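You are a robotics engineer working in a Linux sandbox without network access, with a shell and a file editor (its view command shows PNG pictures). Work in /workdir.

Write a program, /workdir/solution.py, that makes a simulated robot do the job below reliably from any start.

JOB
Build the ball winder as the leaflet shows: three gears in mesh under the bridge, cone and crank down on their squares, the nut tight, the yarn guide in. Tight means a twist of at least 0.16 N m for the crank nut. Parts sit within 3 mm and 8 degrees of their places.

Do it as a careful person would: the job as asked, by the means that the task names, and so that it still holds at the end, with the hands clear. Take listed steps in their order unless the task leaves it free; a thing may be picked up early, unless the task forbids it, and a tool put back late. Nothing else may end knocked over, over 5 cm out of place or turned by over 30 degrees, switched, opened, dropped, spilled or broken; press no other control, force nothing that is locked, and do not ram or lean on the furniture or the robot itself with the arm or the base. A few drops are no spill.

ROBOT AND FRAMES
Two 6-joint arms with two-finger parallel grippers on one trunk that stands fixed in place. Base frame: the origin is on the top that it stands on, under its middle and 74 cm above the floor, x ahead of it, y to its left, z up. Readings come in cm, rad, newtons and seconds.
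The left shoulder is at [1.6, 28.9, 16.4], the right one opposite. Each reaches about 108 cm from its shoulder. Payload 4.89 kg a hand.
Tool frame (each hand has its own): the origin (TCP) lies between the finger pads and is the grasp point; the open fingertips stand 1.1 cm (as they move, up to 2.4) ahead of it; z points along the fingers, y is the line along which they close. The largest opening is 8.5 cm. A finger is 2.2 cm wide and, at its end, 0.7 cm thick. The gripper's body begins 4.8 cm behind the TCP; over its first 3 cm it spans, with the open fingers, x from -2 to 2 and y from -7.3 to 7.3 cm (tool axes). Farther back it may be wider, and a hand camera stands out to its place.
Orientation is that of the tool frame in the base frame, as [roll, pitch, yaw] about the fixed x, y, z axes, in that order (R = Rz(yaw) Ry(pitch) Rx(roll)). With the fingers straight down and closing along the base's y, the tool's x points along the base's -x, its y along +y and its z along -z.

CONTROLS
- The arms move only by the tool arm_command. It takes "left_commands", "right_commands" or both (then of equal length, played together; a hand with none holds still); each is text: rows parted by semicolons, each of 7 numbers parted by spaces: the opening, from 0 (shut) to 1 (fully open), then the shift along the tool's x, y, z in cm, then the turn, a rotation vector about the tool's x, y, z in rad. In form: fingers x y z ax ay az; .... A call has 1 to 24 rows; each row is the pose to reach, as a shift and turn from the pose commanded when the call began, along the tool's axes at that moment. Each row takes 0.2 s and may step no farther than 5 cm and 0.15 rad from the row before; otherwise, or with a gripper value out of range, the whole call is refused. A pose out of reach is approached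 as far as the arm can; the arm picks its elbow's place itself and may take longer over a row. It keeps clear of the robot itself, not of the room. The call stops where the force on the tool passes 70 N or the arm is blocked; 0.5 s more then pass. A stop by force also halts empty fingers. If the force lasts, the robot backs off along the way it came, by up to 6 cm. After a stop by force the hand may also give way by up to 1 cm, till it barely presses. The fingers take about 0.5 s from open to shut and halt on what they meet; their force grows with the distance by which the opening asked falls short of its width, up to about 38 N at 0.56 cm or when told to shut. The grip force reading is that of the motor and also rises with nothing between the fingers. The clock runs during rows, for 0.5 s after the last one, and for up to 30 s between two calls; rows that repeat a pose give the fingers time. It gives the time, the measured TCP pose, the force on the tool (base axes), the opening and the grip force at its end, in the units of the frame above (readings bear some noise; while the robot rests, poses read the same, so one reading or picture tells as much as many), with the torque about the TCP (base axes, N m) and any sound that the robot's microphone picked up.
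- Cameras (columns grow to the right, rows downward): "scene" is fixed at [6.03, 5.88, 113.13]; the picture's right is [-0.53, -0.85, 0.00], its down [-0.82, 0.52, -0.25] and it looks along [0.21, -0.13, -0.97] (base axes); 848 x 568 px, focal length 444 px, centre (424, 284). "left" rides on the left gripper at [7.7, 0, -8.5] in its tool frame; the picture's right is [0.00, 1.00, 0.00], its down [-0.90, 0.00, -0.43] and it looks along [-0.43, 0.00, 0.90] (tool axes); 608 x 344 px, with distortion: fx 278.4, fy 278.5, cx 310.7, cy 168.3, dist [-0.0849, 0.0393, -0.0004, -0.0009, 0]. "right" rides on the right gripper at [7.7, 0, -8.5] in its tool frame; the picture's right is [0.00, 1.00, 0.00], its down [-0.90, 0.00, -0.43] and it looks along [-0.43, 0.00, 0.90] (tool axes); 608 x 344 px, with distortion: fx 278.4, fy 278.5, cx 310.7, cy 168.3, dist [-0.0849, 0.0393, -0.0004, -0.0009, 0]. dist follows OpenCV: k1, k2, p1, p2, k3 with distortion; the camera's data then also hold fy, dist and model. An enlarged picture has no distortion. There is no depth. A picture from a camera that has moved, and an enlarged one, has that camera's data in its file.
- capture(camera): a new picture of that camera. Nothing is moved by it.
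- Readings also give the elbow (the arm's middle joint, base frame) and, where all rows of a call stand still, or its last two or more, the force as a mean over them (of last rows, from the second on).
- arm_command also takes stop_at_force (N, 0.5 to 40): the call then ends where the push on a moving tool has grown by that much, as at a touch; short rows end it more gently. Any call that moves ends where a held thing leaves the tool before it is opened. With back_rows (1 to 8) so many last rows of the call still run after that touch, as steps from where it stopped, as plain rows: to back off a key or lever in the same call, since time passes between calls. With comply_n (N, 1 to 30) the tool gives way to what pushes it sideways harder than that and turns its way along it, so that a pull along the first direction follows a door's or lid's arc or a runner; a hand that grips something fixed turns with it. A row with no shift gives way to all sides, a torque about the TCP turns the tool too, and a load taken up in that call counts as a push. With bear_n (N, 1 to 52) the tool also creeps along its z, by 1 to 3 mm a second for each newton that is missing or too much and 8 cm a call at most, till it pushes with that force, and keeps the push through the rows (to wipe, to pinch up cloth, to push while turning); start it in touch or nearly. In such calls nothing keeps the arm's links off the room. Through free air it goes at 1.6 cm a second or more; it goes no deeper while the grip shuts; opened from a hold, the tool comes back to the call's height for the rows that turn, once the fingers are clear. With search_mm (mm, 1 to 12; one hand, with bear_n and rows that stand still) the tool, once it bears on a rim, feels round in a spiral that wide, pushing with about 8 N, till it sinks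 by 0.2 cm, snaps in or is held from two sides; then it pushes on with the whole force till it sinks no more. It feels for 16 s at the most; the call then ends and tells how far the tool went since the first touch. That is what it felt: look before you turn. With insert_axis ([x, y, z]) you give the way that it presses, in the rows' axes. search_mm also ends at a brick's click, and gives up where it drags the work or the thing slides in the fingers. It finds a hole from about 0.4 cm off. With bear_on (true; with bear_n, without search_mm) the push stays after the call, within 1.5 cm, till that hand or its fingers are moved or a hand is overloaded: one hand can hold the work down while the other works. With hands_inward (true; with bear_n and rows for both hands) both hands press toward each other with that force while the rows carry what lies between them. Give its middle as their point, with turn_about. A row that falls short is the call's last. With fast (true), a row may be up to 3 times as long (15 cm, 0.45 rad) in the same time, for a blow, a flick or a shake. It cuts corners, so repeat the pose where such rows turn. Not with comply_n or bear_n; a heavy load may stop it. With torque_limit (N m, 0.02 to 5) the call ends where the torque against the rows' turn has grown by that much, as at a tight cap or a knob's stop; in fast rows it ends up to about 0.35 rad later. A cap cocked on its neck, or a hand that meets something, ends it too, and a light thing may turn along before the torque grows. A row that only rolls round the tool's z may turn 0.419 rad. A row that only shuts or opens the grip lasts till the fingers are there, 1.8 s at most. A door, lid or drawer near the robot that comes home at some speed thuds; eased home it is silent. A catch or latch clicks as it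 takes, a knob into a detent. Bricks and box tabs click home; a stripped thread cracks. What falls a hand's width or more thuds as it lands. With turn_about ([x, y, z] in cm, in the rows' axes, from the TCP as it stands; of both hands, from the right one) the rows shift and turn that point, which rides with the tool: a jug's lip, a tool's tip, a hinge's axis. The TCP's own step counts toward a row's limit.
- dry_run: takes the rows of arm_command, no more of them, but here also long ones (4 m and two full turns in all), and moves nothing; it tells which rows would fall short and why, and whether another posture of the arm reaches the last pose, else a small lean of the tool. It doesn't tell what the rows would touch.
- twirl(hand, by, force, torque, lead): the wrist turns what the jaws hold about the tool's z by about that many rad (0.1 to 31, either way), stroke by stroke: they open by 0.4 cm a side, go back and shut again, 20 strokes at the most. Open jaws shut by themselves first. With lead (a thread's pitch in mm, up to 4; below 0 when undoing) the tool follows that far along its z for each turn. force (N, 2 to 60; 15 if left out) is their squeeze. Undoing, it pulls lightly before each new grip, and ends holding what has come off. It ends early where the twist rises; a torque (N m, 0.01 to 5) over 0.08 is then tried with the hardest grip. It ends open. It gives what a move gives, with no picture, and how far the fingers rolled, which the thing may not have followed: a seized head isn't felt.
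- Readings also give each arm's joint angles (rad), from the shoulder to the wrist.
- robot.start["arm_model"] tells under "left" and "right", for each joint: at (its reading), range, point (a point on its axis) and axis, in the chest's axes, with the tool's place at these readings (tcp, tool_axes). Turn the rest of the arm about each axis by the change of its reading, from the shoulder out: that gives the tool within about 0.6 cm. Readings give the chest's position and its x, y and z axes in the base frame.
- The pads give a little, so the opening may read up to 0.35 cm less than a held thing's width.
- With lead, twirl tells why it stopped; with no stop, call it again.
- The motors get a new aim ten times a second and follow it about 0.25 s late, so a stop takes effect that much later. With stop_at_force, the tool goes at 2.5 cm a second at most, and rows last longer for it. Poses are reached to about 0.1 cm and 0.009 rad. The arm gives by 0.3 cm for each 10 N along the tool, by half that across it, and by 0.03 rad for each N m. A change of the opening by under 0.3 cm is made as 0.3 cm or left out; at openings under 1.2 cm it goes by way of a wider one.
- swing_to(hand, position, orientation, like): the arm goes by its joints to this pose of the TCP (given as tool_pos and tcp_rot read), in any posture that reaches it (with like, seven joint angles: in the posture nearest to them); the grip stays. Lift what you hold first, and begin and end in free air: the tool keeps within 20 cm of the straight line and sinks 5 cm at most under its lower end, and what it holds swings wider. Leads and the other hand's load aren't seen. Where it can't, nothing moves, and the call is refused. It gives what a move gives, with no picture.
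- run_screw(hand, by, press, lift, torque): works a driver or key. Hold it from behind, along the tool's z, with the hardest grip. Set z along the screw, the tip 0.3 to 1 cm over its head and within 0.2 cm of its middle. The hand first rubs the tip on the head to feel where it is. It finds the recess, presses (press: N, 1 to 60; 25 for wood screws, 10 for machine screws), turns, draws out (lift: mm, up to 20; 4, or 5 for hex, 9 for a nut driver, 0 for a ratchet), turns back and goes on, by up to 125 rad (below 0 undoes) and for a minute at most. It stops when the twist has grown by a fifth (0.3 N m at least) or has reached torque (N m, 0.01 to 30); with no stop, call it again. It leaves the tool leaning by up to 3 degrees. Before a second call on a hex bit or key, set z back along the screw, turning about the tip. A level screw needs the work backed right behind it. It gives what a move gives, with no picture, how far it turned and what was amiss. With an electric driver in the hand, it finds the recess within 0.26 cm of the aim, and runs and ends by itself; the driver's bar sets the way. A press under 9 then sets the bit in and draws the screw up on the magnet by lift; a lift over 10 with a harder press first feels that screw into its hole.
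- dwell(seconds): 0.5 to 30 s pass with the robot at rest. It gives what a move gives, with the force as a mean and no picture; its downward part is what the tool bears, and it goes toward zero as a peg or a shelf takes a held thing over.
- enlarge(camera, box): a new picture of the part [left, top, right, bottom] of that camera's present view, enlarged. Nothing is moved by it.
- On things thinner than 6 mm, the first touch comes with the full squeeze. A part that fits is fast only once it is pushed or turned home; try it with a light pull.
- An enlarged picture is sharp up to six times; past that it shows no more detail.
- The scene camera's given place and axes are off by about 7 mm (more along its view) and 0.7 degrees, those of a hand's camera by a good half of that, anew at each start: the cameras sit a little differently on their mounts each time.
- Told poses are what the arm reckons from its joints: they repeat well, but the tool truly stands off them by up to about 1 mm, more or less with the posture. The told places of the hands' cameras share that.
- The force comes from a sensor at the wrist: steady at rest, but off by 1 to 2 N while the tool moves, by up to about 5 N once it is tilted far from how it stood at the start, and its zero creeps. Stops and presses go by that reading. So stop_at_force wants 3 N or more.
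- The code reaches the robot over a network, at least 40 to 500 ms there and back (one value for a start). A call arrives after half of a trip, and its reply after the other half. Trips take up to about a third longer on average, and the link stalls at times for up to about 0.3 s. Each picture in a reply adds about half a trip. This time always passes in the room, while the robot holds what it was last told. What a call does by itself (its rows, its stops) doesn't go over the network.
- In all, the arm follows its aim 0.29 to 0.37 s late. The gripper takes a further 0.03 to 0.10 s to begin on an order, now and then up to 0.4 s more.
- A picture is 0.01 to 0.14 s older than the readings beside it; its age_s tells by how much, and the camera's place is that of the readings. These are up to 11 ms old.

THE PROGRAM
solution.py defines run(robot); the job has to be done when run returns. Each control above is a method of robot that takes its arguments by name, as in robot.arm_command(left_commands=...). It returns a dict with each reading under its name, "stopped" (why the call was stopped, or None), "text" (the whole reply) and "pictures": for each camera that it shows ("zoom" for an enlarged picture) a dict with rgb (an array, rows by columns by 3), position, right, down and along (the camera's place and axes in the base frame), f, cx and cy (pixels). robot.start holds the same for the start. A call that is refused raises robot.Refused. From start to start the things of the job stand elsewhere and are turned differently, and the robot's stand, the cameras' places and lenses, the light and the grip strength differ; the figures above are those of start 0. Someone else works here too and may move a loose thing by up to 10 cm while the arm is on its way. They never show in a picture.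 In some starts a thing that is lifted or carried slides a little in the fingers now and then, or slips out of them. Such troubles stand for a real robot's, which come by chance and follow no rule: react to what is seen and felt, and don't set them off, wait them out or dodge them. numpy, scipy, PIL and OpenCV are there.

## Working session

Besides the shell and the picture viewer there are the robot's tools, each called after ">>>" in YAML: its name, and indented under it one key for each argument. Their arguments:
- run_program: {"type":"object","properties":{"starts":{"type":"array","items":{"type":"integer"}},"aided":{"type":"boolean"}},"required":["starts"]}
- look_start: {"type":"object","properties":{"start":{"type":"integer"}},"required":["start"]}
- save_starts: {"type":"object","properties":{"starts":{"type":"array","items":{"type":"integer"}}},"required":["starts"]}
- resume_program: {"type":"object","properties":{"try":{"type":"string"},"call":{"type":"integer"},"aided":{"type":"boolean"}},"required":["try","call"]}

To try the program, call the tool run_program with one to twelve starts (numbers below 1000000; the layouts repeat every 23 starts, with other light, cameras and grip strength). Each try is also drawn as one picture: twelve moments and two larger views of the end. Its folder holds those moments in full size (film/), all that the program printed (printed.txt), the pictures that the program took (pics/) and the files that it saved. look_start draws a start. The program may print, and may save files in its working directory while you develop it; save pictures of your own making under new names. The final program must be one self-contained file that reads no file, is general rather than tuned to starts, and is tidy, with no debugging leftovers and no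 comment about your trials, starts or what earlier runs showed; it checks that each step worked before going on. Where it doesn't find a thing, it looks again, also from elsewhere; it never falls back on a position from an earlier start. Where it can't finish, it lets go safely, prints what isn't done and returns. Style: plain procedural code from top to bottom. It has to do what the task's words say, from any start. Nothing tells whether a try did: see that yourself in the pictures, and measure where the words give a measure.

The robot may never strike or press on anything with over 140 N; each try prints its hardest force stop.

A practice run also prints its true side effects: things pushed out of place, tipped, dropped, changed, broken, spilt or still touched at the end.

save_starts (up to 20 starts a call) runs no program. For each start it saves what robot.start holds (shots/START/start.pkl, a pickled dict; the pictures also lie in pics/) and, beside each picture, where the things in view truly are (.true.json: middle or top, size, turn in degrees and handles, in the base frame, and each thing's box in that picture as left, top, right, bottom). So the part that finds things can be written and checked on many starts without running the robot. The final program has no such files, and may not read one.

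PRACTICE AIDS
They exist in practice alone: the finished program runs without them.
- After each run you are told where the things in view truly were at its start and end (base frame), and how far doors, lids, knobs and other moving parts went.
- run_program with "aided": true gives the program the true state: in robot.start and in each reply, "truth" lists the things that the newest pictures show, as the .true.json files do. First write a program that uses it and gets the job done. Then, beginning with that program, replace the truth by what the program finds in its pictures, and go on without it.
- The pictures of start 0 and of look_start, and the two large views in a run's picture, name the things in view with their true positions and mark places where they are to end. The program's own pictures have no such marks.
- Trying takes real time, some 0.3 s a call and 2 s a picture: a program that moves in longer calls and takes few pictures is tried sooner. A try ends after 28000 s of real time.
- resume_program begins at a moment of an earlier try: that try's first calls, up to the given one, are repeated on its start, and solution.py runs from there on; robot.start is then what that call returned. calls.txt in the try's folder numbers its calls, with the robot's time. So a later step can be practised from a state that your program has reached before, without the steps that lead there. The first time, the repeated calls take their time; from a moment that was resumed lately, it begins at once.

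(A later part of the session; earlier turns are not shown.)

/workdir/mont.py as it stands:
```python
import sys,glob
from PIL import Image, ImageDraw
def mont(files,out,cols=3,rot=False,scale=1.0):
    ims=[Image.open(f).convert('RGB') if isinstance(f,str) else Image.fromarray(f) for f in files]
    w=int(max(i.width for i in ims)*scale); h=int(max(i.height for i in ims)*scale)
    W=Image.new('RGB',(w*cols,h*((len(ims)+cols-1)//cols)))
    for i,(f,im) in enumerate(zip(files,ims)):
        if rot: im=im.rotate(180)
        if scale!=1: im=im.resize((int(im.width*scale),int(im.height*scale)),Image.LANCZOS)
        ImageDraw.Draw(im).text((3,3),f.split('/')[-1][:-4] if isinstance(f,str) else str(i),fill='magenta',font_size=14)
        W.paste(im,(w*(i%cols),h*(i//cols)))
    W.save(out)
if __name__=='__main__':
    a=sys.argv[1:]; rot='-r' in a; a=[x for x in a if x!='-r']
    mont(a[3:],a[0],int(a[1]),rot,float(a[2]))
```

```bash
cd /workdir && sed -n 1350,1760p solution.py
```

```text
        # Pictures from several ways give the depth better, as long as their told places agree.
        joint = refined(name, T, shots, others)[1]
        if edge_support(SHAPES[name], joint, shots[-1:], others) > 0.9 * support:
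            T = joint
        cell["at"][name] = above_ground(cell, name, T, shots[-1])
        change = to_vector(inv(old) @ cell["at"][name])
        if np.linalg.norm(change[:3]) < 0.5 and np.linalg.norm(change[3:]) < 0.1:
            return plan
    return None


def held_at(cell, hand):
    return tool_pose(cell, hand) @ cell["held"][hand][1]


def holds(cell, hand, plan):
    return abs(cell["now"][hand + "_width"] - plan["width"]) < 0.5


def lift(cell, name, plan):
    """Raise the held part straight up until it is off whatever it sat on. Tells whether it is still held."""
    hand = plan["hand"]
    shape, T, least = SHAPES[name], held_at(cell, hand), 2.0 if name == "guide" else 1.5
    under = [(SHAPES[other], U) for other, U in cell["at"].items()
             if other != "board" and gap_between(shape, T, SHAPES[other], U) < 0.1]
    if under:
        clear = (z for z in np.arange(least, 9, 0.5)
                 if all(gap_between(shape, shift(0, 0, z) @ T, *other) > 0.5 for other in under))
        slide(cell, hand, next(clear, 9), 25)
    else:
        move(cell, hand, [shift(0, 0, least + 1) @ cell["aim"][hand]], length=0.8)
    return holds(cell, hand, plan) or lose(cell, hand)


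def take_hold(cell, name, plan):
    """Bring the fingers round the part and close them. Tells whether it is between them."""
    hand, tool = plan["hand"], cell["at"][name] @ plan["pose"]
    cell["tried"].append(tool)
    move(cell, hand, [tool @ shift(0, 0, 1.5 - BACK)], plan["opening"])
    if move(cell, hand, [tool], length=0.5, stop_at_force=8):
        move(cell, hand, [tool], 0.0)
        width = cell["now"][hand + "_width"]
        # A part that is only to be put down again may turn a little as the fingers close on it.
        if not plan["direct"] and width > 0.7 and abs(width - plan["width"]) < 1.2:
            plan["width"] = width
        if holds(cell, hand, plan):
            cell["held"][hand] = (name, inv(plan["pose"]))
            del cell["at"][name]
            return True
    print("Got no hold on:", name)
    let_go(cell, hand, plan["opening"])
    return False


def lose(cell, hand):
    """The part has slipped. If the fingers still pinch it, they set it down on the spot; else it has fallen a little
    back along their way. There it is to be looked for."""
    move(cell, hand, [cell["aim"][hand]], 0.0)
    name, T, width = cell["held"][hand][0], held_at(cell, hand), cell["now"][hand + "_width"]
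    back = (cell["tried"][-1] - cell["aim"][hand])[:3, 3] * (1, 1, 0)
    spot = apply(T, SHAPES[name]["middle"]) + unit(back) * min(4.0, np.linalg.norm(back))
    cell["at"][name], cell["lost"] = resting(cell, name, spot, T), True
    del cell["held"][hand]
    print("Slipped from the fingers:", name)
    if width > 0.4:
        move(cell, hand, [shift(0, 0, 2 - cell["aim"][hand][2, 3]) @ cell["aim"][hand]], length=0.4, stop_at_force=5)
        move(cell, hand, [cell["aim"][hand]], width + 1.5)
    move(cell, hand, [shift(0, 0, 7) @ cell["aim"][hand]], length=1.5)
    return False


def let_go(cell, hand, opening):
    """Open the fingers and draw the hand back."""
    if hand in cell["held"]:
        cell["at"][cell["held"][hand][0]] = held_at(cell, hand)
        del cell["held"][hand]
    move(cell, hand, [cell["aim"][hand]], opening)
    move(cell, hand, [cell["aim"][hand] @ shift(0, 0, -BACK)], length=1.5)


def check_grip(cell, hand):
    """See how the part sits in the fingers, where it may have slid or swung. Tells whether it was seen there."""
    name, grip = cell["held"][hand]
    shot = take(cell, hand, name, held_at(cell, hand), 1.5)
    tool = shot["tool"]
    support, T = refined(name, tool @ grip, [shot], (), (0.15, 0.1, 0.05))
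    if support < 1.5 * SUPPORT[name]:
        pads = tool @ shift(0, 0, 1.5)
        guesses = [pads @ turn((0, 1, 0), swing) @ inv(pads) @ tool @ grip for swing in range(-40, 41, 4)]
        for _, U in best_matches(SHAPES[name], guesses, shot, 2.0, 0.1, ways=tool[:3, [0, 2]].T)[:3]:
            support, T = max((support, T), refined(name, U, [shot], (), (0.15, 0.1, 0.05)), key=lambda fit: fit[0])
    if support > SUPPORT[name]:
        cell["held"][hand] = (name, inv(tool) @ T)
    return support > SUPPORT[name]


def carry(cell, plan, tools, rise):
    """Carry the held part to this height over the first of the tool's poses that the arm can reach.

    Tells whether the way is over: the hand is there, or the part has slipped."""
    hand = plan["hand"]
    return any(travel(cell, hand, shift(0, 0, rise) @ T, then=[T]) or not holds(cell, hand, plan) for T in tools)


def put_down(cell, name, plan):
    """Set the held part on a free piece of the board."""
    hand = plan["hand"]
    check_grip(cell, hand)
    grasp = dict(plan, pose=inv(cell["held"][hand][1]))
    places = places_for(cell, hand, name, grasp, rests(cell, name, grasp, free_spot(cell, hand, name)))
    carry(cell, plan, (T @ grasp["pose"] for _, T in places), 2.0)
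    if not holds(cell, hand, plan):
        return lose(cell, hand)
    low = apply(held_at(cell, hand), SHAPES[name]["corners"])[:, 2].min()
    move(cell, hand, [shift(0, 0, -low - 0.5) @ cell["aim"][hand]], length=0.25, stop_at_force=5)
    let_go(cell, hand, plan["width"] + 1.2)


def pushes_for(cell, name, far):
    """Ways to push the part this far toward free ground with the shut fingers, about the best first: the hand, its
    poses and the direction."""
    shape, T, fist = SHAPES[name], shift(0, 0, 0.3) @ cell["at"][name], hand_shape(0.0)
    skin, middle, room = apply(T, shape["skin"]), apply(T, shape["middle"]), room_around(cell, shape, T, [name])
    sides, options = cell["furniture"][1:], []
    for other, U in cell["at"].items():
        sides += move_planes(U, SHAPES[other]["bulk"][other == "board":]) if other != name else []
    for way in ring(1.0, 0, n=24) if room > -0.3 else ():
        if all(room_around(cell, shape, pose(part * far * way) @ T, [name]) > room - 0.4 for part in (0.2, 0.5, 1)):
            gain = 2 * np.minimum(3, clearance(sides, skin + far * way)).mean() + way @ unit((38, 0, 0) - middle) / 2
            behind = ((middle - skin) @ way)[np.abs((skin - middle) @ np.cross(UP, way)) < 1.6].max() + 2.0
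            for yaw, lean in product(range(0, 360, 45), (0, 20, -20, 40, -40)):
                tips = (*(middle - behind * way)[:2], skin[:, 2].min() + 0.3 + abs(lean) / 55)
                options.append((abs(lean) / 15 - 2 * gain, pose(tips) @ down(yaw, lean) @ shift(0, 0, -2.4), way))
    for _, tool, way in sorted(options, key=lambda option: option[0]):
        path = [tool @ shift(0, 0, -BACK), *(pose(part * (far + 1) * way) @ tool for part in (0, 0.5, 1))]
        if all(room_around(cell, fist, U, [name][:k > 1]) > 0.3 for k, U in enumerate(path)):
            costs = {hand: max(awkward(cell, hand, U) for U in path) for hand in HANDS}
            if min(costs.values()) < 9:
                yield min(HANDS, key=costs.get), path, way


def nudge(cell, name):
    """Push the part out of a corner where the fingers get no hold on it."""
    far = max(5.0, SHAPES[name]["size"] / 2.4)
    for hand, path, way in islice(pushes_for(cell, name, far), 8):
        if travel(cell, hand, path[0], 0.0, path[1:]):
            move(cell, hand, path[1:], length=0.5, stop_at_force=10)
            clear = pose(-0.5 * way) @ cell["aim"][hand]
            cell["at"][name] = pose(max(0, (clear - path[1])[:3, 3] @ way - 1) * way) @ cell["at"][name]
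            move(cell, hand, [clear, clear @ shift(0, 0, -BACK)], length=1.5)
            return


# ---------------------------------------------------------------- fitting the parts

# How far above its seat each part is still clear of what it goes onto.
ENTRY = dict(large=6.1, idler=2.4, small=4.6, bridge=3.5, crank=2.5, nut=0.45, cone=1.2, guide=1.45)


def nearest_seat(cell, name, T):
    if name in ("nut", "cone"):
        seat = seats(cell, name)[0][1]
        return seat @ spin(heading(inv(seat) @ T))
    return min((seat for _, seat in seats(cell, name)), key=lambda seat: abs(heading(inv(seat) @ T)))


def slide(cell, hand, rise, force):
    """Go straight up or down slowly, giving way to the sides. Tells whether nothing stopped the hand."""
    calls = int(np.ceil(abs(rise) / 3.5))
    for _ in range(calls):
        move(cell, hand, [shift(0, 0, rise / calls) @ cell["aim"][hand]], length=0.15, comply_n=2, stop_at_force=force)
        if cell["now"]["stopped"]:
            return False
    return True


def height_over(cell, hand, seat):
    return held_at(cell, hand)[2, 3] - seat[2, 3]


def lower_onto(cell, hand, name, seat):
    """Set the held part right above its seat and lower it until it is stopped. Gives its height over the seat."""
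    above = shift(0, 0, ENTRY[name] + 0.5) @ seat @ inv(cell["held"][hand][1])
    move(cell, hand, [shift(0, 0, above[2, 3] - cell["aim"][hand][2, 3]) @ cell["aim"][hand], above], length=0.5)
    slide(cell, hand, -height_over(cell, hand, seat) - 0.25, dict(nut=5, cone=10).get(name, 18))
    return height_over(cell, hand, seat)


def find_square(cell, hand, seat):
    """Try the cone on its square at one turn after another until it sinks. Tells whether it did.

    Its hole can't be seen, but the nearer the right turn, the deeper it sits in the chamfer."""
    ways, way, tried, heights = np.arange(-45, 45), 0, [], []
    while len(tried) < 14 and cell["now"][hand + "_width"] > 1:
        tried.append(way)
        heights.append(lower_onto(cell, hand, "cone", seat @ spin(way)))
        if heights[-1] < 0.8:
            return True
        off = np.abs(wrap(ways[:, None] - np.array(tried), 90))
        way = ways[np.argmin(np.var(heights - 0.008 * np.minimum(off, 35), axis=1) + (off.min(1) < 3))]
    return False


def push_home(cell, hand, name, seat):
    """From above its seat, bring the held part down on it, feeling round if it sticks. Tells whether it went home."""
    if name != "cone":
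        lower_onto(cell, hand, name, seat)
    elif not find_square(cell, hand, seat):
        return False
    if height_over(cell, hand, seat) > 0.25:
        axis = (-cell["aim"][hand][2, :3]).round(4).tolist()
        move(cell, hand, [cell["aim"][hand]] * 2, bear_n=25 if name == "guide" else 12, search_mm=3, insert_axis=axis)
        slide(cell, hand, -max(0, height_over(cell, hand, seat)) - 0.25, 18)
    return height_over(cell, hand, seat) < 0.25


def fit_part(cell, name, plan):
    """Carry the held part to its seat and push it home. Tells whether it got there."""
    hand, hover, pushes = plan["hand"], shift(0, 0, ENTRY[name] + 1.2), 0
    for _ in range(4):
        grasp = dict(plan, pose=inv(cell["held"][hand][1]))
        places = islice(places_for(cell, hand, name, grasp, seats(cell, name)), 5)
        if not carry(cell, plan, (T @ grasp["pose"] for _, T in places), hover[2, 3]):
            return False
        if not holds(cell, hand, plan):
            return lose(cell, hand)
        if not follow_base(cell, [take(cell, hand)]) or not check_grip(cell, hand):
            return False
        seat = nearest_seat(cell, name, held_at(cell, hand))
        off = to_vector(inv(hover @ seat) @ held_at(cell, hand))
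        if np.linalg.norm(off[:3]) > 1.0 or np.linalg.norm(off[3:]) > 0.1:
            continue
        home = push_home(cell, hand, name, seat)
        if not holds(cell, hand, plan):
            return lose(cell, hand)
        if home:
            return True
        slide(cell, hand, (hover @ seat)[2, 3] - held_at(cell, hand)[2, 3], 25)
        pushes += 1
        if pushes == 2:
            break
    return False


def twist_on_nut(cell, hand):
    """Turn the nut on with the hardest grip and give the twist that it then holds against, in N m."""
    move(cell, hand, [cell["aim"][hand]], 0.0)
    twists = []
    for _ in range(6):
        move(cell, hand, [cell["aim"][hand] @ spin(part) for part in (2, 4, 4, 4)])
        twists.append(-tool_pose(cell, hand)[:3, 2] @ cell["now"][hand + "_moment"])
    move(cell, hand, [cell["aim"][hand]], 4.1)
    return np.mean(sorted(twists)[-3:])


def follow_crank(cell, shots):
    """See where the crank stands now, since the nut may have dragged it round."""
    others, ways = sight_blocks(cell, shots, "crank"), [cell["at"]["crank"] @ spin(way) for way in range(0, 360, 2)]
    cell["at"]["crank"] = max(ways, key=lambda T: edge_evidence(SHAPES["crank"], T, shots, others))


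def follow_gear(cell, name):
    """See how a gear on the winder is turned now, since whatever touches the train may turn it."""
    shot = either_look(cell, name, shift(0, 0, 2.5) @ cell["at"][name], [], 2.0)
    if shot and follow_base(cell, [take(cell, shot["hand"])]):
        old = cell["at"][name]
        support, T = refined(name, old, [shot], sight_blocks(cell, [shot], name))
        if support > SUPPORT[name]:
            cell["at"][name] = old @ spin(heading(T) - heading(old))


def tighten(cell, hand):
    """Run the nut down its thread from where the hand has set it, and make it tight. Tells whether it is."""
    grip = cell["held"][hand][1]
    if held_at(cell, hand)[2, 3] > THREAD_START - 0.2:
        nut, start = held_at(cell, hand), cell["aim"][hand]
        angle = np.degrees(min(3.0, 2.9 - joints_now(cell, hand)[5]))
        parts = np.linspace(0, angle, max(5, int(angle / 7.5) + 2))[1:]
        move(cell, hand, [nut @ spin(-part) @ inv(nut) @ start for part in parts], bear_n=5, comply_n=2)
    cell["at"]["nut"] = held_at(cell, hand)
    del cell["held"][hand]
    twist = 0.0
    for turns in (2.5, 2.5, 2.0, 1.0, 1.0, 1.0):
        before = cell["at"]["nut"][2, 3]
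        reply = cell["robot"].twirl(hand=hand, by=2 * np.pi * turns, lead=10 * PITCH, torque=0.21)
        cell["width"][hand] = take_reply(cell, hand, reply)[hand + "_width"]
        nut = tool_pose(cell, hand) @ grip
        shots = [take(cell, hand, "nut", nut, 1.5)]
        support, cell["at"]["nut"] = refined("nut", nut, shots, sight_blocks(cell, shots, "nut"))
        if support < SUPPORT["nut"] or tilt_of(cell["at"]["nut"]) > 6:
            break
        if reply["stopped"] or cell["at"]["nut"][2, 3] < THREAD_END + 0.15 or before - cell["at"]["nut"][2, 3] < 0.03:
            twist = twist_on_nut(cell, hand)
            if twist > 1.2 * TIGHT:
                break
    print("The nut holds against %.2f N m." % twist)
    return twist > TIGHT


def is_seated(cell, name, slack=0.35):
    """Whether the part is on its seat, give or take the slack in height."""
    T = cell["at"][name]
    seat = nearest_seat(cell, name, T) @ shift(0, 0, THREAD_END - THREAD_START if name == "nut" else 0)
    off = np.abs(to_vector(inv(seat) @ T))
    turned = name != "large" and off[5] > np.radians(9)
    return off[:2].max() < 0.27 and off[2] < slack and np.linalg.norm(off[3:5]) < np.radians(7) and not turned


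def sits_right(cell, hand, name):
    """Look at the part just let go of, and tell whether it is on its seat."""
    move(cell, hand, [cell["aim"][hand] @ shift(0, 0, -2)], WIDEST)
    wide = [take(cell, hand)]
    follow_base(cell, wide)
    if name == "nut":
        follow_crank(cell, wide)
    shots = [take(cell, hand, name, cell["at"][name])]
    support, cell["at"][name] = refined(name, cell["at"][name], shots, sight_blocks(cell, shots, name))
    return support > SUPPORT[name] and is_seated(cell, name)


def do_step(cell, name):
    """Find the part, take it (anew from the board, where the first grip won't do) and fit it."""
    misses = 0
    for _ in range(14):
        if name in MATES:
            follow_gear(cell, MATES[name])
        shots = look_for(cell, name)
        if shots is None:
            return False
        plan = close_in(cell, name, shots, misses > 0)
        if plan and np.hypot(*(nearest_seat(cell, name, cell["at"][name]) - cell["at"][name])[:2, 3]) < 1.5:
            follow_base(cell, [take(cell, plan["hand"])])
        if name != "nut" and is_seated(cell, name):
            return True
        on_thread = name == "nut" and is_seated(cell, name, 1.0)
        if plan is None or not take_hold(cell, name, plan):
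            misses += 1
            if misses % 2 == 0:
                nudge(cell, name)
            continue
        hand, misses = plan["hand"], 0
        if on_thread or (lift(cell, name, plan) and plan["direct"] and fit_part(cell, name, plan)):
            firm = name != "nut" or tighten(cell, hand)
            let_go(cell, hand, plan["width"] + (1.3 if name == "nut" else 0.9))
            if sits_right(cell, hand, name) and firm:
                return True
        elif hand in cell["held"]:
            put_down(cell, name, plan)
    return False


# ---------------------------------------------------------------- the job

def new_cell(robot):
    """All that the program knows: readings, where things are, what the hands hold, and which steps are done."""
    cell = dict(robot=robot, now=robot.start, moved=False, lost=False, at={}, held={}, done=[], tried=[],
                arm={hand: read_arm(robot.start, hand) for hand in HANDS},
                mount={hand: np.eye(4) for hand in HANDS}, width={hand: WIDEST for hand in HANDS})
    cell["aim"], cell["furniture"] = {hand: tool_pose(cell, hand) for hand in HANDS}, furniture(cell)
    cell["parked"] = {hand: balls_of(arm, joints_for(arm, parking(hand))) for hand, arm in cell["arm"].items()}
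    return cell


def find_things(cell):
    """Look over the table, measure the winder's base and the cameras, and note where the parts seem to lie."""
    for hand in HANDS:
        move(cell, hand, [shift(0, 0, max(0, 35 - cell["aim"][hand][2, 3])) @ cell["aim"][hand]])
    for sweep in range(4):
        cell["at"] = {}
        wide = [shot for hand in HANDS for shot in survey(cell, hand, sweep)]
        places = [T for merit, T in sightings(cell, "base", wide) if merit > 0.1]
        if places:
            cell["at"]["base"] = places[0]
            cell["at"]["board"] = find_board(cell, wide)
            cell["furniture"] = furniture(cell)
            if all(calibrate(cell, hand) for hand in HANDS[::-1]):
                break
    else:
        return False
    for shot in wide:
        shot["pose"] = shot["told"] @ cell["mount"][shot["hand"]]
    board = fit_edges(SHAPES["board"], cell["at"]["board"], wide, (0.8, 0.4), FLAT, cell["furniture"][1:])
    cell["at"].update(board=board, guide=board @ shift(*STAND, 1.3) @ spin(90), bridge=board @ shift(*RESTS, 1.7))
    for name in ("large", "idler", "small", "cone", "nut", "crank"):
        for _, T in sightings(cell, name, wide)[:1]:
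            cell["at"][name] = T
    return True


def run(robot):
    cell = new_cell(robot)
    try:
        for name in STEPS if find_things(cell) else ():
            if not do_step(cell, name):
                break
            cell["done"].append(name)
    except robot.Refused as refusal:
        print("A call was refused:", refusal)
        for hand in HANDS:
            if hand in cell["held"]:
                lose(cell, hand)
            let_go(cell, hand, WIDEST)
    for hand in HANDS:
        park(cell, hand)
    missing = [name for name in STEPS if name not in cell["done"]]
    print("Not done: " + ", ".join(missing) if missing else "The winder is built.")
```

>>> run_program:
  starts: [1013,1014,1015,1016,1017,1018,1019,1020,1021,1022,1023,1024]

```text
start 1013: the program ran to its end; ended at 632 s after 330 calls; force stops 0; side effects: none; picture: runs/045_start1013/film.png
truly, at the start (base frame, cm): large gear middle [23.3, 23.1, 3.3], turned -158.0 degrees; idler gear middle [34.2, 34.5, 2.1], turned -52.0 degrees; small gear middle [40.3, 3.4, 3.3], turned -161.0 degrees; gear bridge middle [34.2, -3.0, 2.2], turned -90.0 degrees; winding cone middle [33.6, -21.2, 4.9], turned -78.0 degrees; winder crank middle [11.8, -7.8, 2.2], turned 62.0 degrees; yarn guide middle [28.7, -34.0, 6.5], turned -90.0 degrees; crank nut middle [23.7, -32.0, 1.9], turned 77.0 degrees; ball winder leaflet middle [58.5, -3.0, 13.3], turned -90.0 degrees
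truly, at the end (base frame, cm): large gear middle [22.6, 3.2, 4.7], turned -180.0 degrees; idler gear middle [22.7, -3.2, 3.5], turned -100.0 degrees; small gear middle [22.7, -7.4, 4.7], turned 163.0 degrees; gear bridge middle [22.7, -1.2, 5.4], turned -89.0 degrees; winding cone middle [22.6, -7.5, 9.9], turned -106.0 degrees; winder crank middle [20.3, 3.1, 8.0], turned -180.0 degrees; yarn guide middle [22.7, -14.3, 7.7], turned 0.0 degrees; crank nut middle [22.6, 3.2, 8.1], turned 57.0 degrees
The nut holds against 0.40 N m.
The winder is built.

start 1014: the program ran to its end; ended at 653 s after 336 calls; force stops 0; side effects: none; picture: runs/045_start1014/film.png
truly, at the start (base frame, cm): large gear middle [12.1, 27.9, 2.9], turned -152.0 degrees; idler gear middle [31.2, 30.1, 2.1], turned -28.0 degrees; small gear middle [42.9, 3.3, 3.3], turned 25.0 degrees; gear bridge middle [34.2, 2.0, 2.2], turned -90.0 degrees; winding cone middle [31.5, -20.0, 4.9], turned -54.0 degrees; winder crank middle [12.5, -23.6, 2.8], turned -135.0 degrees; yarn guide middle [28.7, -29.0, 6.5], turned -90.0 degrees; crank nut middle [13.0, -17.0, 1.0], turned -61.0 degrees; ball winder leaflet middle [58.2, 1.2, 13.3], turned -89.0 degrees; winder project board middle [30.7, 2.0, 1.4], turned -90.0 degrees
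truly, at the end (base frame, cm): large gear middle [22.6, 8.2, 4.7], turned -61.0 degrees; idler gear middle [22.6, 1.8, 3.5], turned -141.0 degrees; small gear middle [22.7, -2.4, 4.7], turned 100.0 degrees; gear bridge middle [22.6, 3.9, 5.4], turned -89.0 degrees; winding cone middle [22.7, -2.5, 9.9], turned 10.0 degrees; winder crank middle [20.5, 7.1, 8.0], turned -152.0 degrees; yarn guide middle [22.7, -9.2, 7.7], turned 1.0 degrees; crank nut middle [22.6, 8.2, 8.1], turned -34.0 degrees
The nut holds against 0.34 N m.
The winder is built.

start 1015: the program ran to its end; ended at 878 s after 391 calls; force stops 0; side effects: none; picture: runs/045_start1015/film.png
truly, at the start (base frame, cm): idler gear middle [31.8, 31.6, 2.1], turned 6.0 degrees; small gear middle [42.6, 0.6, 3.3], turned 25.0 degrees; gear bridge middle [34.2, 2.0, 2.2], turned -90.0 degrees; winding cone middle [32.7, -19.3, 4.9], turned 70.0 degrees; winder crank middle [13.0, 11.4, 2.6], turned -89.0 degrees; yarn guide middle [28.7, -29.0, 6.5], turned -90.0 degrees; crank nut middle [21.3, -35.0, 1.9], turned 88.0 degrees; ball winder leaflet middle [58.2, 3.9, 13.3], turned -91.0 degrees; winder project board middle [30.7, 2.0, 1.4], turned -90.0 degrees
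truly, at the end (base frame, cm): large gear middle [22.6, 8.1, 4.7], turned -180.0 degrees; idler gear middle [22.6, 1.7, 3.5], turned -39.0 degrees; small gear middle [22.7, -2.5, 4.7], turned -21.0 degrees; gear bridge middle [22.6, 3.7, 5.4], turned -90.0 degrees; winding cone middle [22.7, -2.5, 9.9], turned 69.0 degrees; winder crank middle [20.2, 8.1, 8.0], turned 180.0 degrees; yarn guide middle [22.7, -9.3, 7.7], turned 0.0 degrees; crank nut middle [22.6, 8.1, 8.1], turned -101.0 degrees
Slipped from the fingers: large
Slipped from the fingers: large
The nut holds against 0.34 N m.
The winder is built.

start 1016: the program ran to its end; ended at 681 s after 359 calls; force stops 0; side effects: none; picture: runs/045_start1016/film.png
truly, at the start (base frame, cm): large gear middle [20.9, 28.1, 3.3], turned -79.0 degrees; idler gear middle [32.8, 31.6, 2.1], turned -150.0 degrees; small gear middle [37.2, 21.2, 3.3], turned -61.0 degrees; gear bridge middle [34.2, 2.0, 2.2], turned -90.0 degrees; winding cone middle [36.8, -17.3, 4.9], turned -114.0 degrees; winder crank middle [11.3, -26.8, 2.7], turned 34.0 degrees; yarn guide middle [28.7, -29.0, 6.5], turned -90.0 degrees; crank nut middle [20.5, -35.9, 1.9], turned -138.0 degrees; ball winder leaflet middle [58.5, 2.0, 13.3], turned -90.0 degrees; winder project board middle [30.7, 2.0, 1.4], turned -90.0 degrees
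truly, at the end (base frame, cm): large gear middle [22.6, 8.1, 4.7], turned -90.0 degrees; gear bridge middle [22.6, 3.8, 5.4], turned -90.0 degrees; winding cone middle [22.7, -2.5, 9.9], turned -125.0 degrees; winder crank middle [20.2, 8.1, 8.0], turned -180.0 degrees; yarn guide middle [22.7, -9.2, 7.7], turned -180.0 degrees; crank nut middle [22.6, 8.1, 8.1], turned -55.0 degrees
The nut holds against 0.31 N m.
The winder is built.

start 1017: the program ran to its end; ended at 780 s after 343 calls; force stops 0; side effects: none; picture: runs/045_start1017/film.png
truly, at the start (base frame, cm): large gear middle [20.1, 37.1, 3.3], turned 142.0 degrees; idler gear middle [32.3, 38.7, 2.1], turned -126.0 degrees; small gear middle [33.6, 17.4, 3.3], turned -118.0 degrees; gear bridge middle [34.2, 2.0, 2.2], turned -90.0 degrees; winding cone middle [37.8, -15.8, 4.9], turned -95.0 degrees; winder crank middle [10.7, -24.3, 2.2], turned 32.0 degrees; yarn guide middle [28.7, -29.0, 6.5], turned -90.0 degrees; crank nut middle [24.9, -28.7, 1.9], turned -117.0 degrees; ball winder leaflet middle [58.1, 0.6, 13.3], turned -89.0 degrees; winder project board middle [30.7, 2.0, 1.4], turned -90.0 degrees; winder base middle [22.7, 2.0, 4.7], turned -90.0 degrees
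truly, at the end (base frame, cm): large gear middle [22.6, 7.7, 4.7], turned 90.0 degrees; idler gear middle [22.5, 1.3, 3.5], turned -179.0 degrees; gear bridge middle [22.6, 3.3, 5.4], turned -90.0 degrees; winding cone middle [22.5, -3.0, 9.9], turned -75.0 degrees; winder crank middle [20.2, 7.7, 8.0], turned 180.0 degrees; yarn guide middle [22.5, -9.8, 7.7], turned 0.0 degrees; crank nut middle [22.5, 7.7, 8.1], turned -124.0 degrees
The nut holds against 0.32 N m.
The winder is built.

start 1018: the program ran to its end; ended at 697 s after 350 calls; force stops 0; side effects: none; picture: runs/045_start1018/film.png
truly, at the start (base frame, cm): large gear middle [17.5, 24.8, 3.3], turned -15.0 degrees; idler gear middle [31.8, 26.4, 2.1], turned 46.0 degrees; small gear middle [40.1, 19.5, 3.3], turned -78.0 degrees; gear bridge middle [34.2, 2.0, 2.2], turned -90.0 degrees; winding cone middle [34.2, -19.9, 4.9], turned 60.0 degrees; winder crank middle [11.7, -17.2, 2.7], turned 145.0 degrees; yarn guide middle [28.7, -29.0, 6.5], turned -90.0 degrees; crank nut middle [18.6, -40.2, 1.3], turned -50.0 degrees; ball winder leaflet middle [58.5, 2.0, 13.3], turned -90.0 degrees
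truly, at the end (base frame, cm): large gear middle [22.7, 8.2, 4.7], turned 0.0 degrees; idler gear middle [22.7, 1.8, 3.5], turned -20.0 degrees; small gear middle [22.7, -2.4, 4.7], turned -126.0 degrees; gear bridge middle [22.7, 3.8, 5.4], turned -90.0 degrees; winding cone middle [22.7, -2.5, 9.9], turned 53.0 degrees; winder crank middle [20.3, 8.2, 8.0], turned 180.0 degrees; yarn guide middle [22.7, -9.2, 7.7], turned 0.0 degrees; crank nut middle [22.6, 8.2, 8.1], turned -33.0 degrees
The nut holds against 0.37 N m.
The winder is built.

start 1019: the program ran to its end; ended at 688 s after 332 calls; force stops 0; side effects: none; picture: runs/045_start1019/film.png
truly, at the start (base frame, cm): large gear middle [21.9, 17.6, 3.3], turned -96.0 degrees; idler gear middle [34.7, 34.3, 2.1], turned -95.0 degrees; small gear middle [44.5, 15.9, 3.3], turned 3.0 degrees; gear bridge middle [39.2, -2.9, 2.2], turned -90.0 degrees; winding cone middle [37.0, -25.0, 4.9], turned -13.0 degrees; winder crank middle [27.3, -39.5, 3.1], turned 12.0 degrees; yarn guide middle [33.7, -34.0, 6.5], turned -90.0 degrees; crank nut middle [17.9, -36.9, 1.0], turned 144.0 degrees; ball winder leaflet middle [63.2, -7.6, 13.3], turned -90.0 degrees; winder project board middle [35.7, -3.0, 1.4], turned -90.0 degrees; winder base middle [27.7, -3.0, 4.7], turned -90.0 degrees
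truly, at the end (base frame, cm): large gear middle [27.6, 3.2, 4.7], turned -89.0 degrees; idler gear middle [27.7, -3.2, 3.5], turned 180.0 degrees; small gear middle [27.7, -7.4, 4.7], turned -54.0 degrees; gear bridge middle [27.7, -1.2, 5.4], turned -90.0 degrees; winding cone middle [27.7, -7.4, 9.9], turned -53.0 degrees; winder crank middle [25.3, 3.2, 8.0], turned -179.0 degrees; yarn guide middle [27.7, -14.2, 7.7], turned 0.0 degrees; crank nut middle [27.6, 3.2, 8.1], turned -169.0 degrees
The nut holds against 0.41 N m.
The winder is built.

start 1020: the program ran to its end; ended at 613 s after 330 calls; force stops 0; side effects: none; picture: runs/045_start1020/film.png
truly, at the start (base frame, cm): large gear middle [29.8, 29.0, 3.3], turned -148.0 degrees; idler gear middle [43.8, 25.5, 2.1], turned 45.0 degrees; small gear middle [48.8, 2.2, 3.3], turned 123.0 degrees; gear bridge middle [39.2, -2.9, 2.2], turned -90.0 degrees; winding cone middle [42.2, -23.0, 4.9], turned 177.0 degrees; winder crank middle [30.1, -42.6, 3.1], turned -55.0 degrees; yarn guide middle [33.7, -34.0, 6.5], turned -90.0 degrees; ball winder leaflet middle [63.5, -3.0, 13.3], turned -90.0 degrees; winder project board middle [35.7, -3.0, 1.4], turned -90.0 degrees; winder base middle [27.7, -3.0, 4.7], turned -90.0 degrees
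truly, at the end (base frame, cm): large gear middle [27.7, 3.2, 4.7], turned -180.0 degrees; idler gear middle [27.7, -3.2, 3.5], turned 0.0 degrees; small gear middle [27.7, -7.4, 4.7], turned 90.0 degrees; gear bridge middle [27.7, -1.2, 5.4], turned -90.0 degrees; winding cone middle [27.7, -7.4, 9.9], turned -180.0 degrees; winder crank middle [25.3, 3.2, 8.0], turned -180.0 degrees; yarn guide middle [27.7, -14.2, 7.7], turned 0.0 degrees; crank nut middle [27.6, 3.2, 8.1], turned -94.0 degrees
The nut holds against 0.43 N m.
The winder is built.

start 1021: the program ran to its end; ended at 628 s after 345 calls; force stops 0; side effects: none; picture: runs/045_start1021/film.png
truly, at the start (base frame, cm): large gear middle [22.2, 34.4, 3.3], turned -3.0 degrees; idler gear middle [31.1, 34.8, 2.1], turned 3.0 degrees; small gear middle [41.0, 13.5, 3.3], turned -144.0 degrees; gear bridge middle [34.2, 2.1, 2.2], turned -90.0 degrees; winding cone middle [37.9, -18.8, 4.9], turned 110.0 degrees; winder crank middle [25.2, -18.0, 3.1], turned 21.0 degrees; yarn guide middle [28.7, -29.0, 6.5], turned -90.0 degrees; crank nut middle [15.3, -30.1, 1.9], turned 1.0 degrees; ball winder leaflet middle [58.5, 2.0, 13.3], turned -90.0 degrees; winder project board middle [30.7, 2.0, 1.4], turned -90.0 degrees; winder base middle [22.7, 2.0, 4.7], turned -90.0 degrees
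truly, at the end (base frame, cm): large gear middle [22.6, 8.2, 4.7], turned 0.0 degrees; idler gear middle [22.7, 1.8, 3.5], turned -99.0 degrees; small gear middle [22.7, -2.4, 4.7], turned 162.0 degrees; gear bridge middle [22.7, 3.8, 5.4], turned -90.0 degrees; winding cone middle [22.7, -2.4, 9.9], turned 162.0 degrees; winder crank middle [20.2, 8.2, 8.0], turned 180.0 degrees; yarn guide middle [22.7, -9.2, 7.7], turned 0.0 degrees; crank nut middle [22.6, 8.2, 8.1], turned -125.0 degrees
Slipped from the fingers: large
The nut holds against 0.46 N m.
The winder is built.

start 1022: the program ran to its end; ended at 798 s after 354 calls; force stops 0; side effects: none; picture: runs/045_start1022/film.png
truly, at the start (base frame, cm): large gear middle [13.0, 8.4, 2.4], turned 25.0 degrees; idler gear middle [37.4, 31.7, 2.1], turned 123.0 degrees; small gear middle [44.8, -0.8, 3.3], turned -156.0 degrees; gear bridge middle [39.2, -2.9, 2.2], turned -90.0 degrees; winding cone middle [33.7, -24.0, 4.9], turned -90.0 degrees; winder crank middle [22.9, -31.5, 3.1], turned -149.0 degrees; yarn guide middle [33.7, -34.0, 6.5], turned -90.0 degrees; crank nut middle [16.9, -18.9, 1.4], turned -95.0 degrees; ball winder leaflet middle [63.3, 1.9, 13.3], turned -91.0 degrees; winder project board middle [35.7, -3.0, 1.4], turned -90.0 degrees; winder base middle [27.7, -3.0, 4.7], turned -90.0 degrees
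truly, at the end (base frame, cm): large gear middle [27.6, 3.2, 4.7], turned 91.0 degrees; idler gear middle [27.6, -3.2, 3.5], turned 40.0 degrees; small gear middle [27.6, -7.4, 4.7], turned -126.0 degrees; gear bridge middle [27.6, -1.1, 5.4], turned -89.0 degrees; winding cone middle [27.6, -7.4, 9.9], turned -125.0 degrees; winder crank middle [25.2, 3.2, 8.0], turned -180.0 degrees; yarn guide middle [27.7, -14.2, 7.7], turned 1.0 degrees; crank nut middle [27.5, 3.2, 8.1], turned -34.0 degrees
The nut holds against 0.32 N m.
The winder is built.

start 1023: the program ran to its end; ended at 720 s after 370 calls; force stops 0; side effects: none; picture: runs/045_start1023/film.png
truly, at the start (base frame, cm): large gear middle [17.2, 18.6, 3.0], turned 1.0 degrees; idler gear middle [36.4, 28.4, 2.1], turned -61.0 degrees; small gear middle [44.3, 14.1, 3.3], turned -21.0 degrees; gear bridge middle [39.2, -3.0, 2.2], turned -90.0 degrees; winding cone middle [45.3, -24.1, 4.9], turned -173.0 degrees; winder crank middle [16.4, -37.2, 2.2], turned -68.0 degrees; yarn guide middle [33.7, -34.0, 6.5], turned -90.0 degrees; crank nut middle [13.1, -1.2, 1.0], turned 77.0 degrees; ball winder leaflet middle [63.5, -3.0, 13.3], turned -90.0 degrees; winder project board middle [35.7, -3.0, 1.4], turned -90.0 degrees
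truly, at the end (base frame, cm): large gear middle [27.7, 3.2, 4.7], turned 0.0 degrees; gear bridge middle [27.6, -1.2, 5.4], turned -90.0 degrees; winding cone middle [27.7, -7.5, 9.9], turned 179.0 degrees; winder crank middle [25.3, 3.2, 8.0], turned 180.0 degrees; yarn guide middle [27.7, -14.2, 7.7], turned 0.0 degrees; crank nut middle [27.6, 3.2, 8.1], turned -80.0 degrees
The nut holds against 0.32 N m.
The winder is built.

start 1024: the program ran to its end; ended at 807 s after 431 calls; force stops 0; side effects: none; picture: runs/045_start1024/film.png
truly, at the start (base frame, cm): idler gear middle [30.7, 35.6, 2.1], turned 104.0 degrees; small gear middle [35.9, 23.9, 3.3], turned 47.0 degrees; gear bridge middle [34.2, 2.0, 2.2], turned -90.0 degrees; winding cone middle [40.5, -16.9, 4.9], turned -99.0 degrees; winder crank middle [22.7, -41.0, 2.5], turned -175.0 degrees; yarn guide middle [28.7, -29.0, 6.5], turned -90.0 degrees; crank nut middle [24.2, -31.3, 1.9], turned -45.0 degrees; ball winder leaflet middle [58.5, 2.0, 13.3], turned -90.0 degrees
truly, at the end (base frame, cm): large gear middle [22.6, 8.2, 4.7], turned -180.0 degrees; idler gear middle [22.6, 1.8, 3.5], turned 60.0 degrees; gear bridge middle [22.7, 3.8, 5.4], turned -90.0 degrees; winding cone middle [22.7, -2.4, 9.9], turned -108.0 degrees; winder crank middle [20.2, 8.2, 8.0], turned -180.0 degrees; yarn guide middle [22.7, -9.2, 7.7], turned -180.0 degrees; crank nut middle [22.6, 8.2, 8.1], turned -56.0 degrees
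Got no hold on: idler
The nut holds against 0.41 N m.
Slipped from the fingers: guide
The winder is built.
```

```bash
cd /workdir && python3 endm.py 045 && cat endm.py && ls runs/045_start1024 runs/045_start1024/film
```

```text
import sys,glob
from mont import mont
from PIL import Image, ImageDraw
import numpy as np
fs=[]
for d in sorted(glob.glob('runs/%s_start*'%sys.argv[1])):
    z=sorted(glob.glob(d+'/pics/*_zoom.png'),key=lambda f:int(f.split('/')[-1].split('_')[0]))
    im=Image.open(z[-2]).convert('RGB').rotate(180); ImageDraw.Draw(im).text((30,3),d.split('start')[1],fill='red',font_size=26); fs.append(np.array(im))
mont(fs,'v/a.png',3,False,0.8)
runs/045_start1024:
calls.txt
film
film.png
pics
printed.txt
solution.py

runs/045_start1024/film:
00_0s.png
01_24s.png
02_47s.png
03_98s.png
04_124s.png
05_158s.png
06_197s.png
07_247s.png
08_313s.png
09_485s.png
10_651s.png
11_807s.png
```

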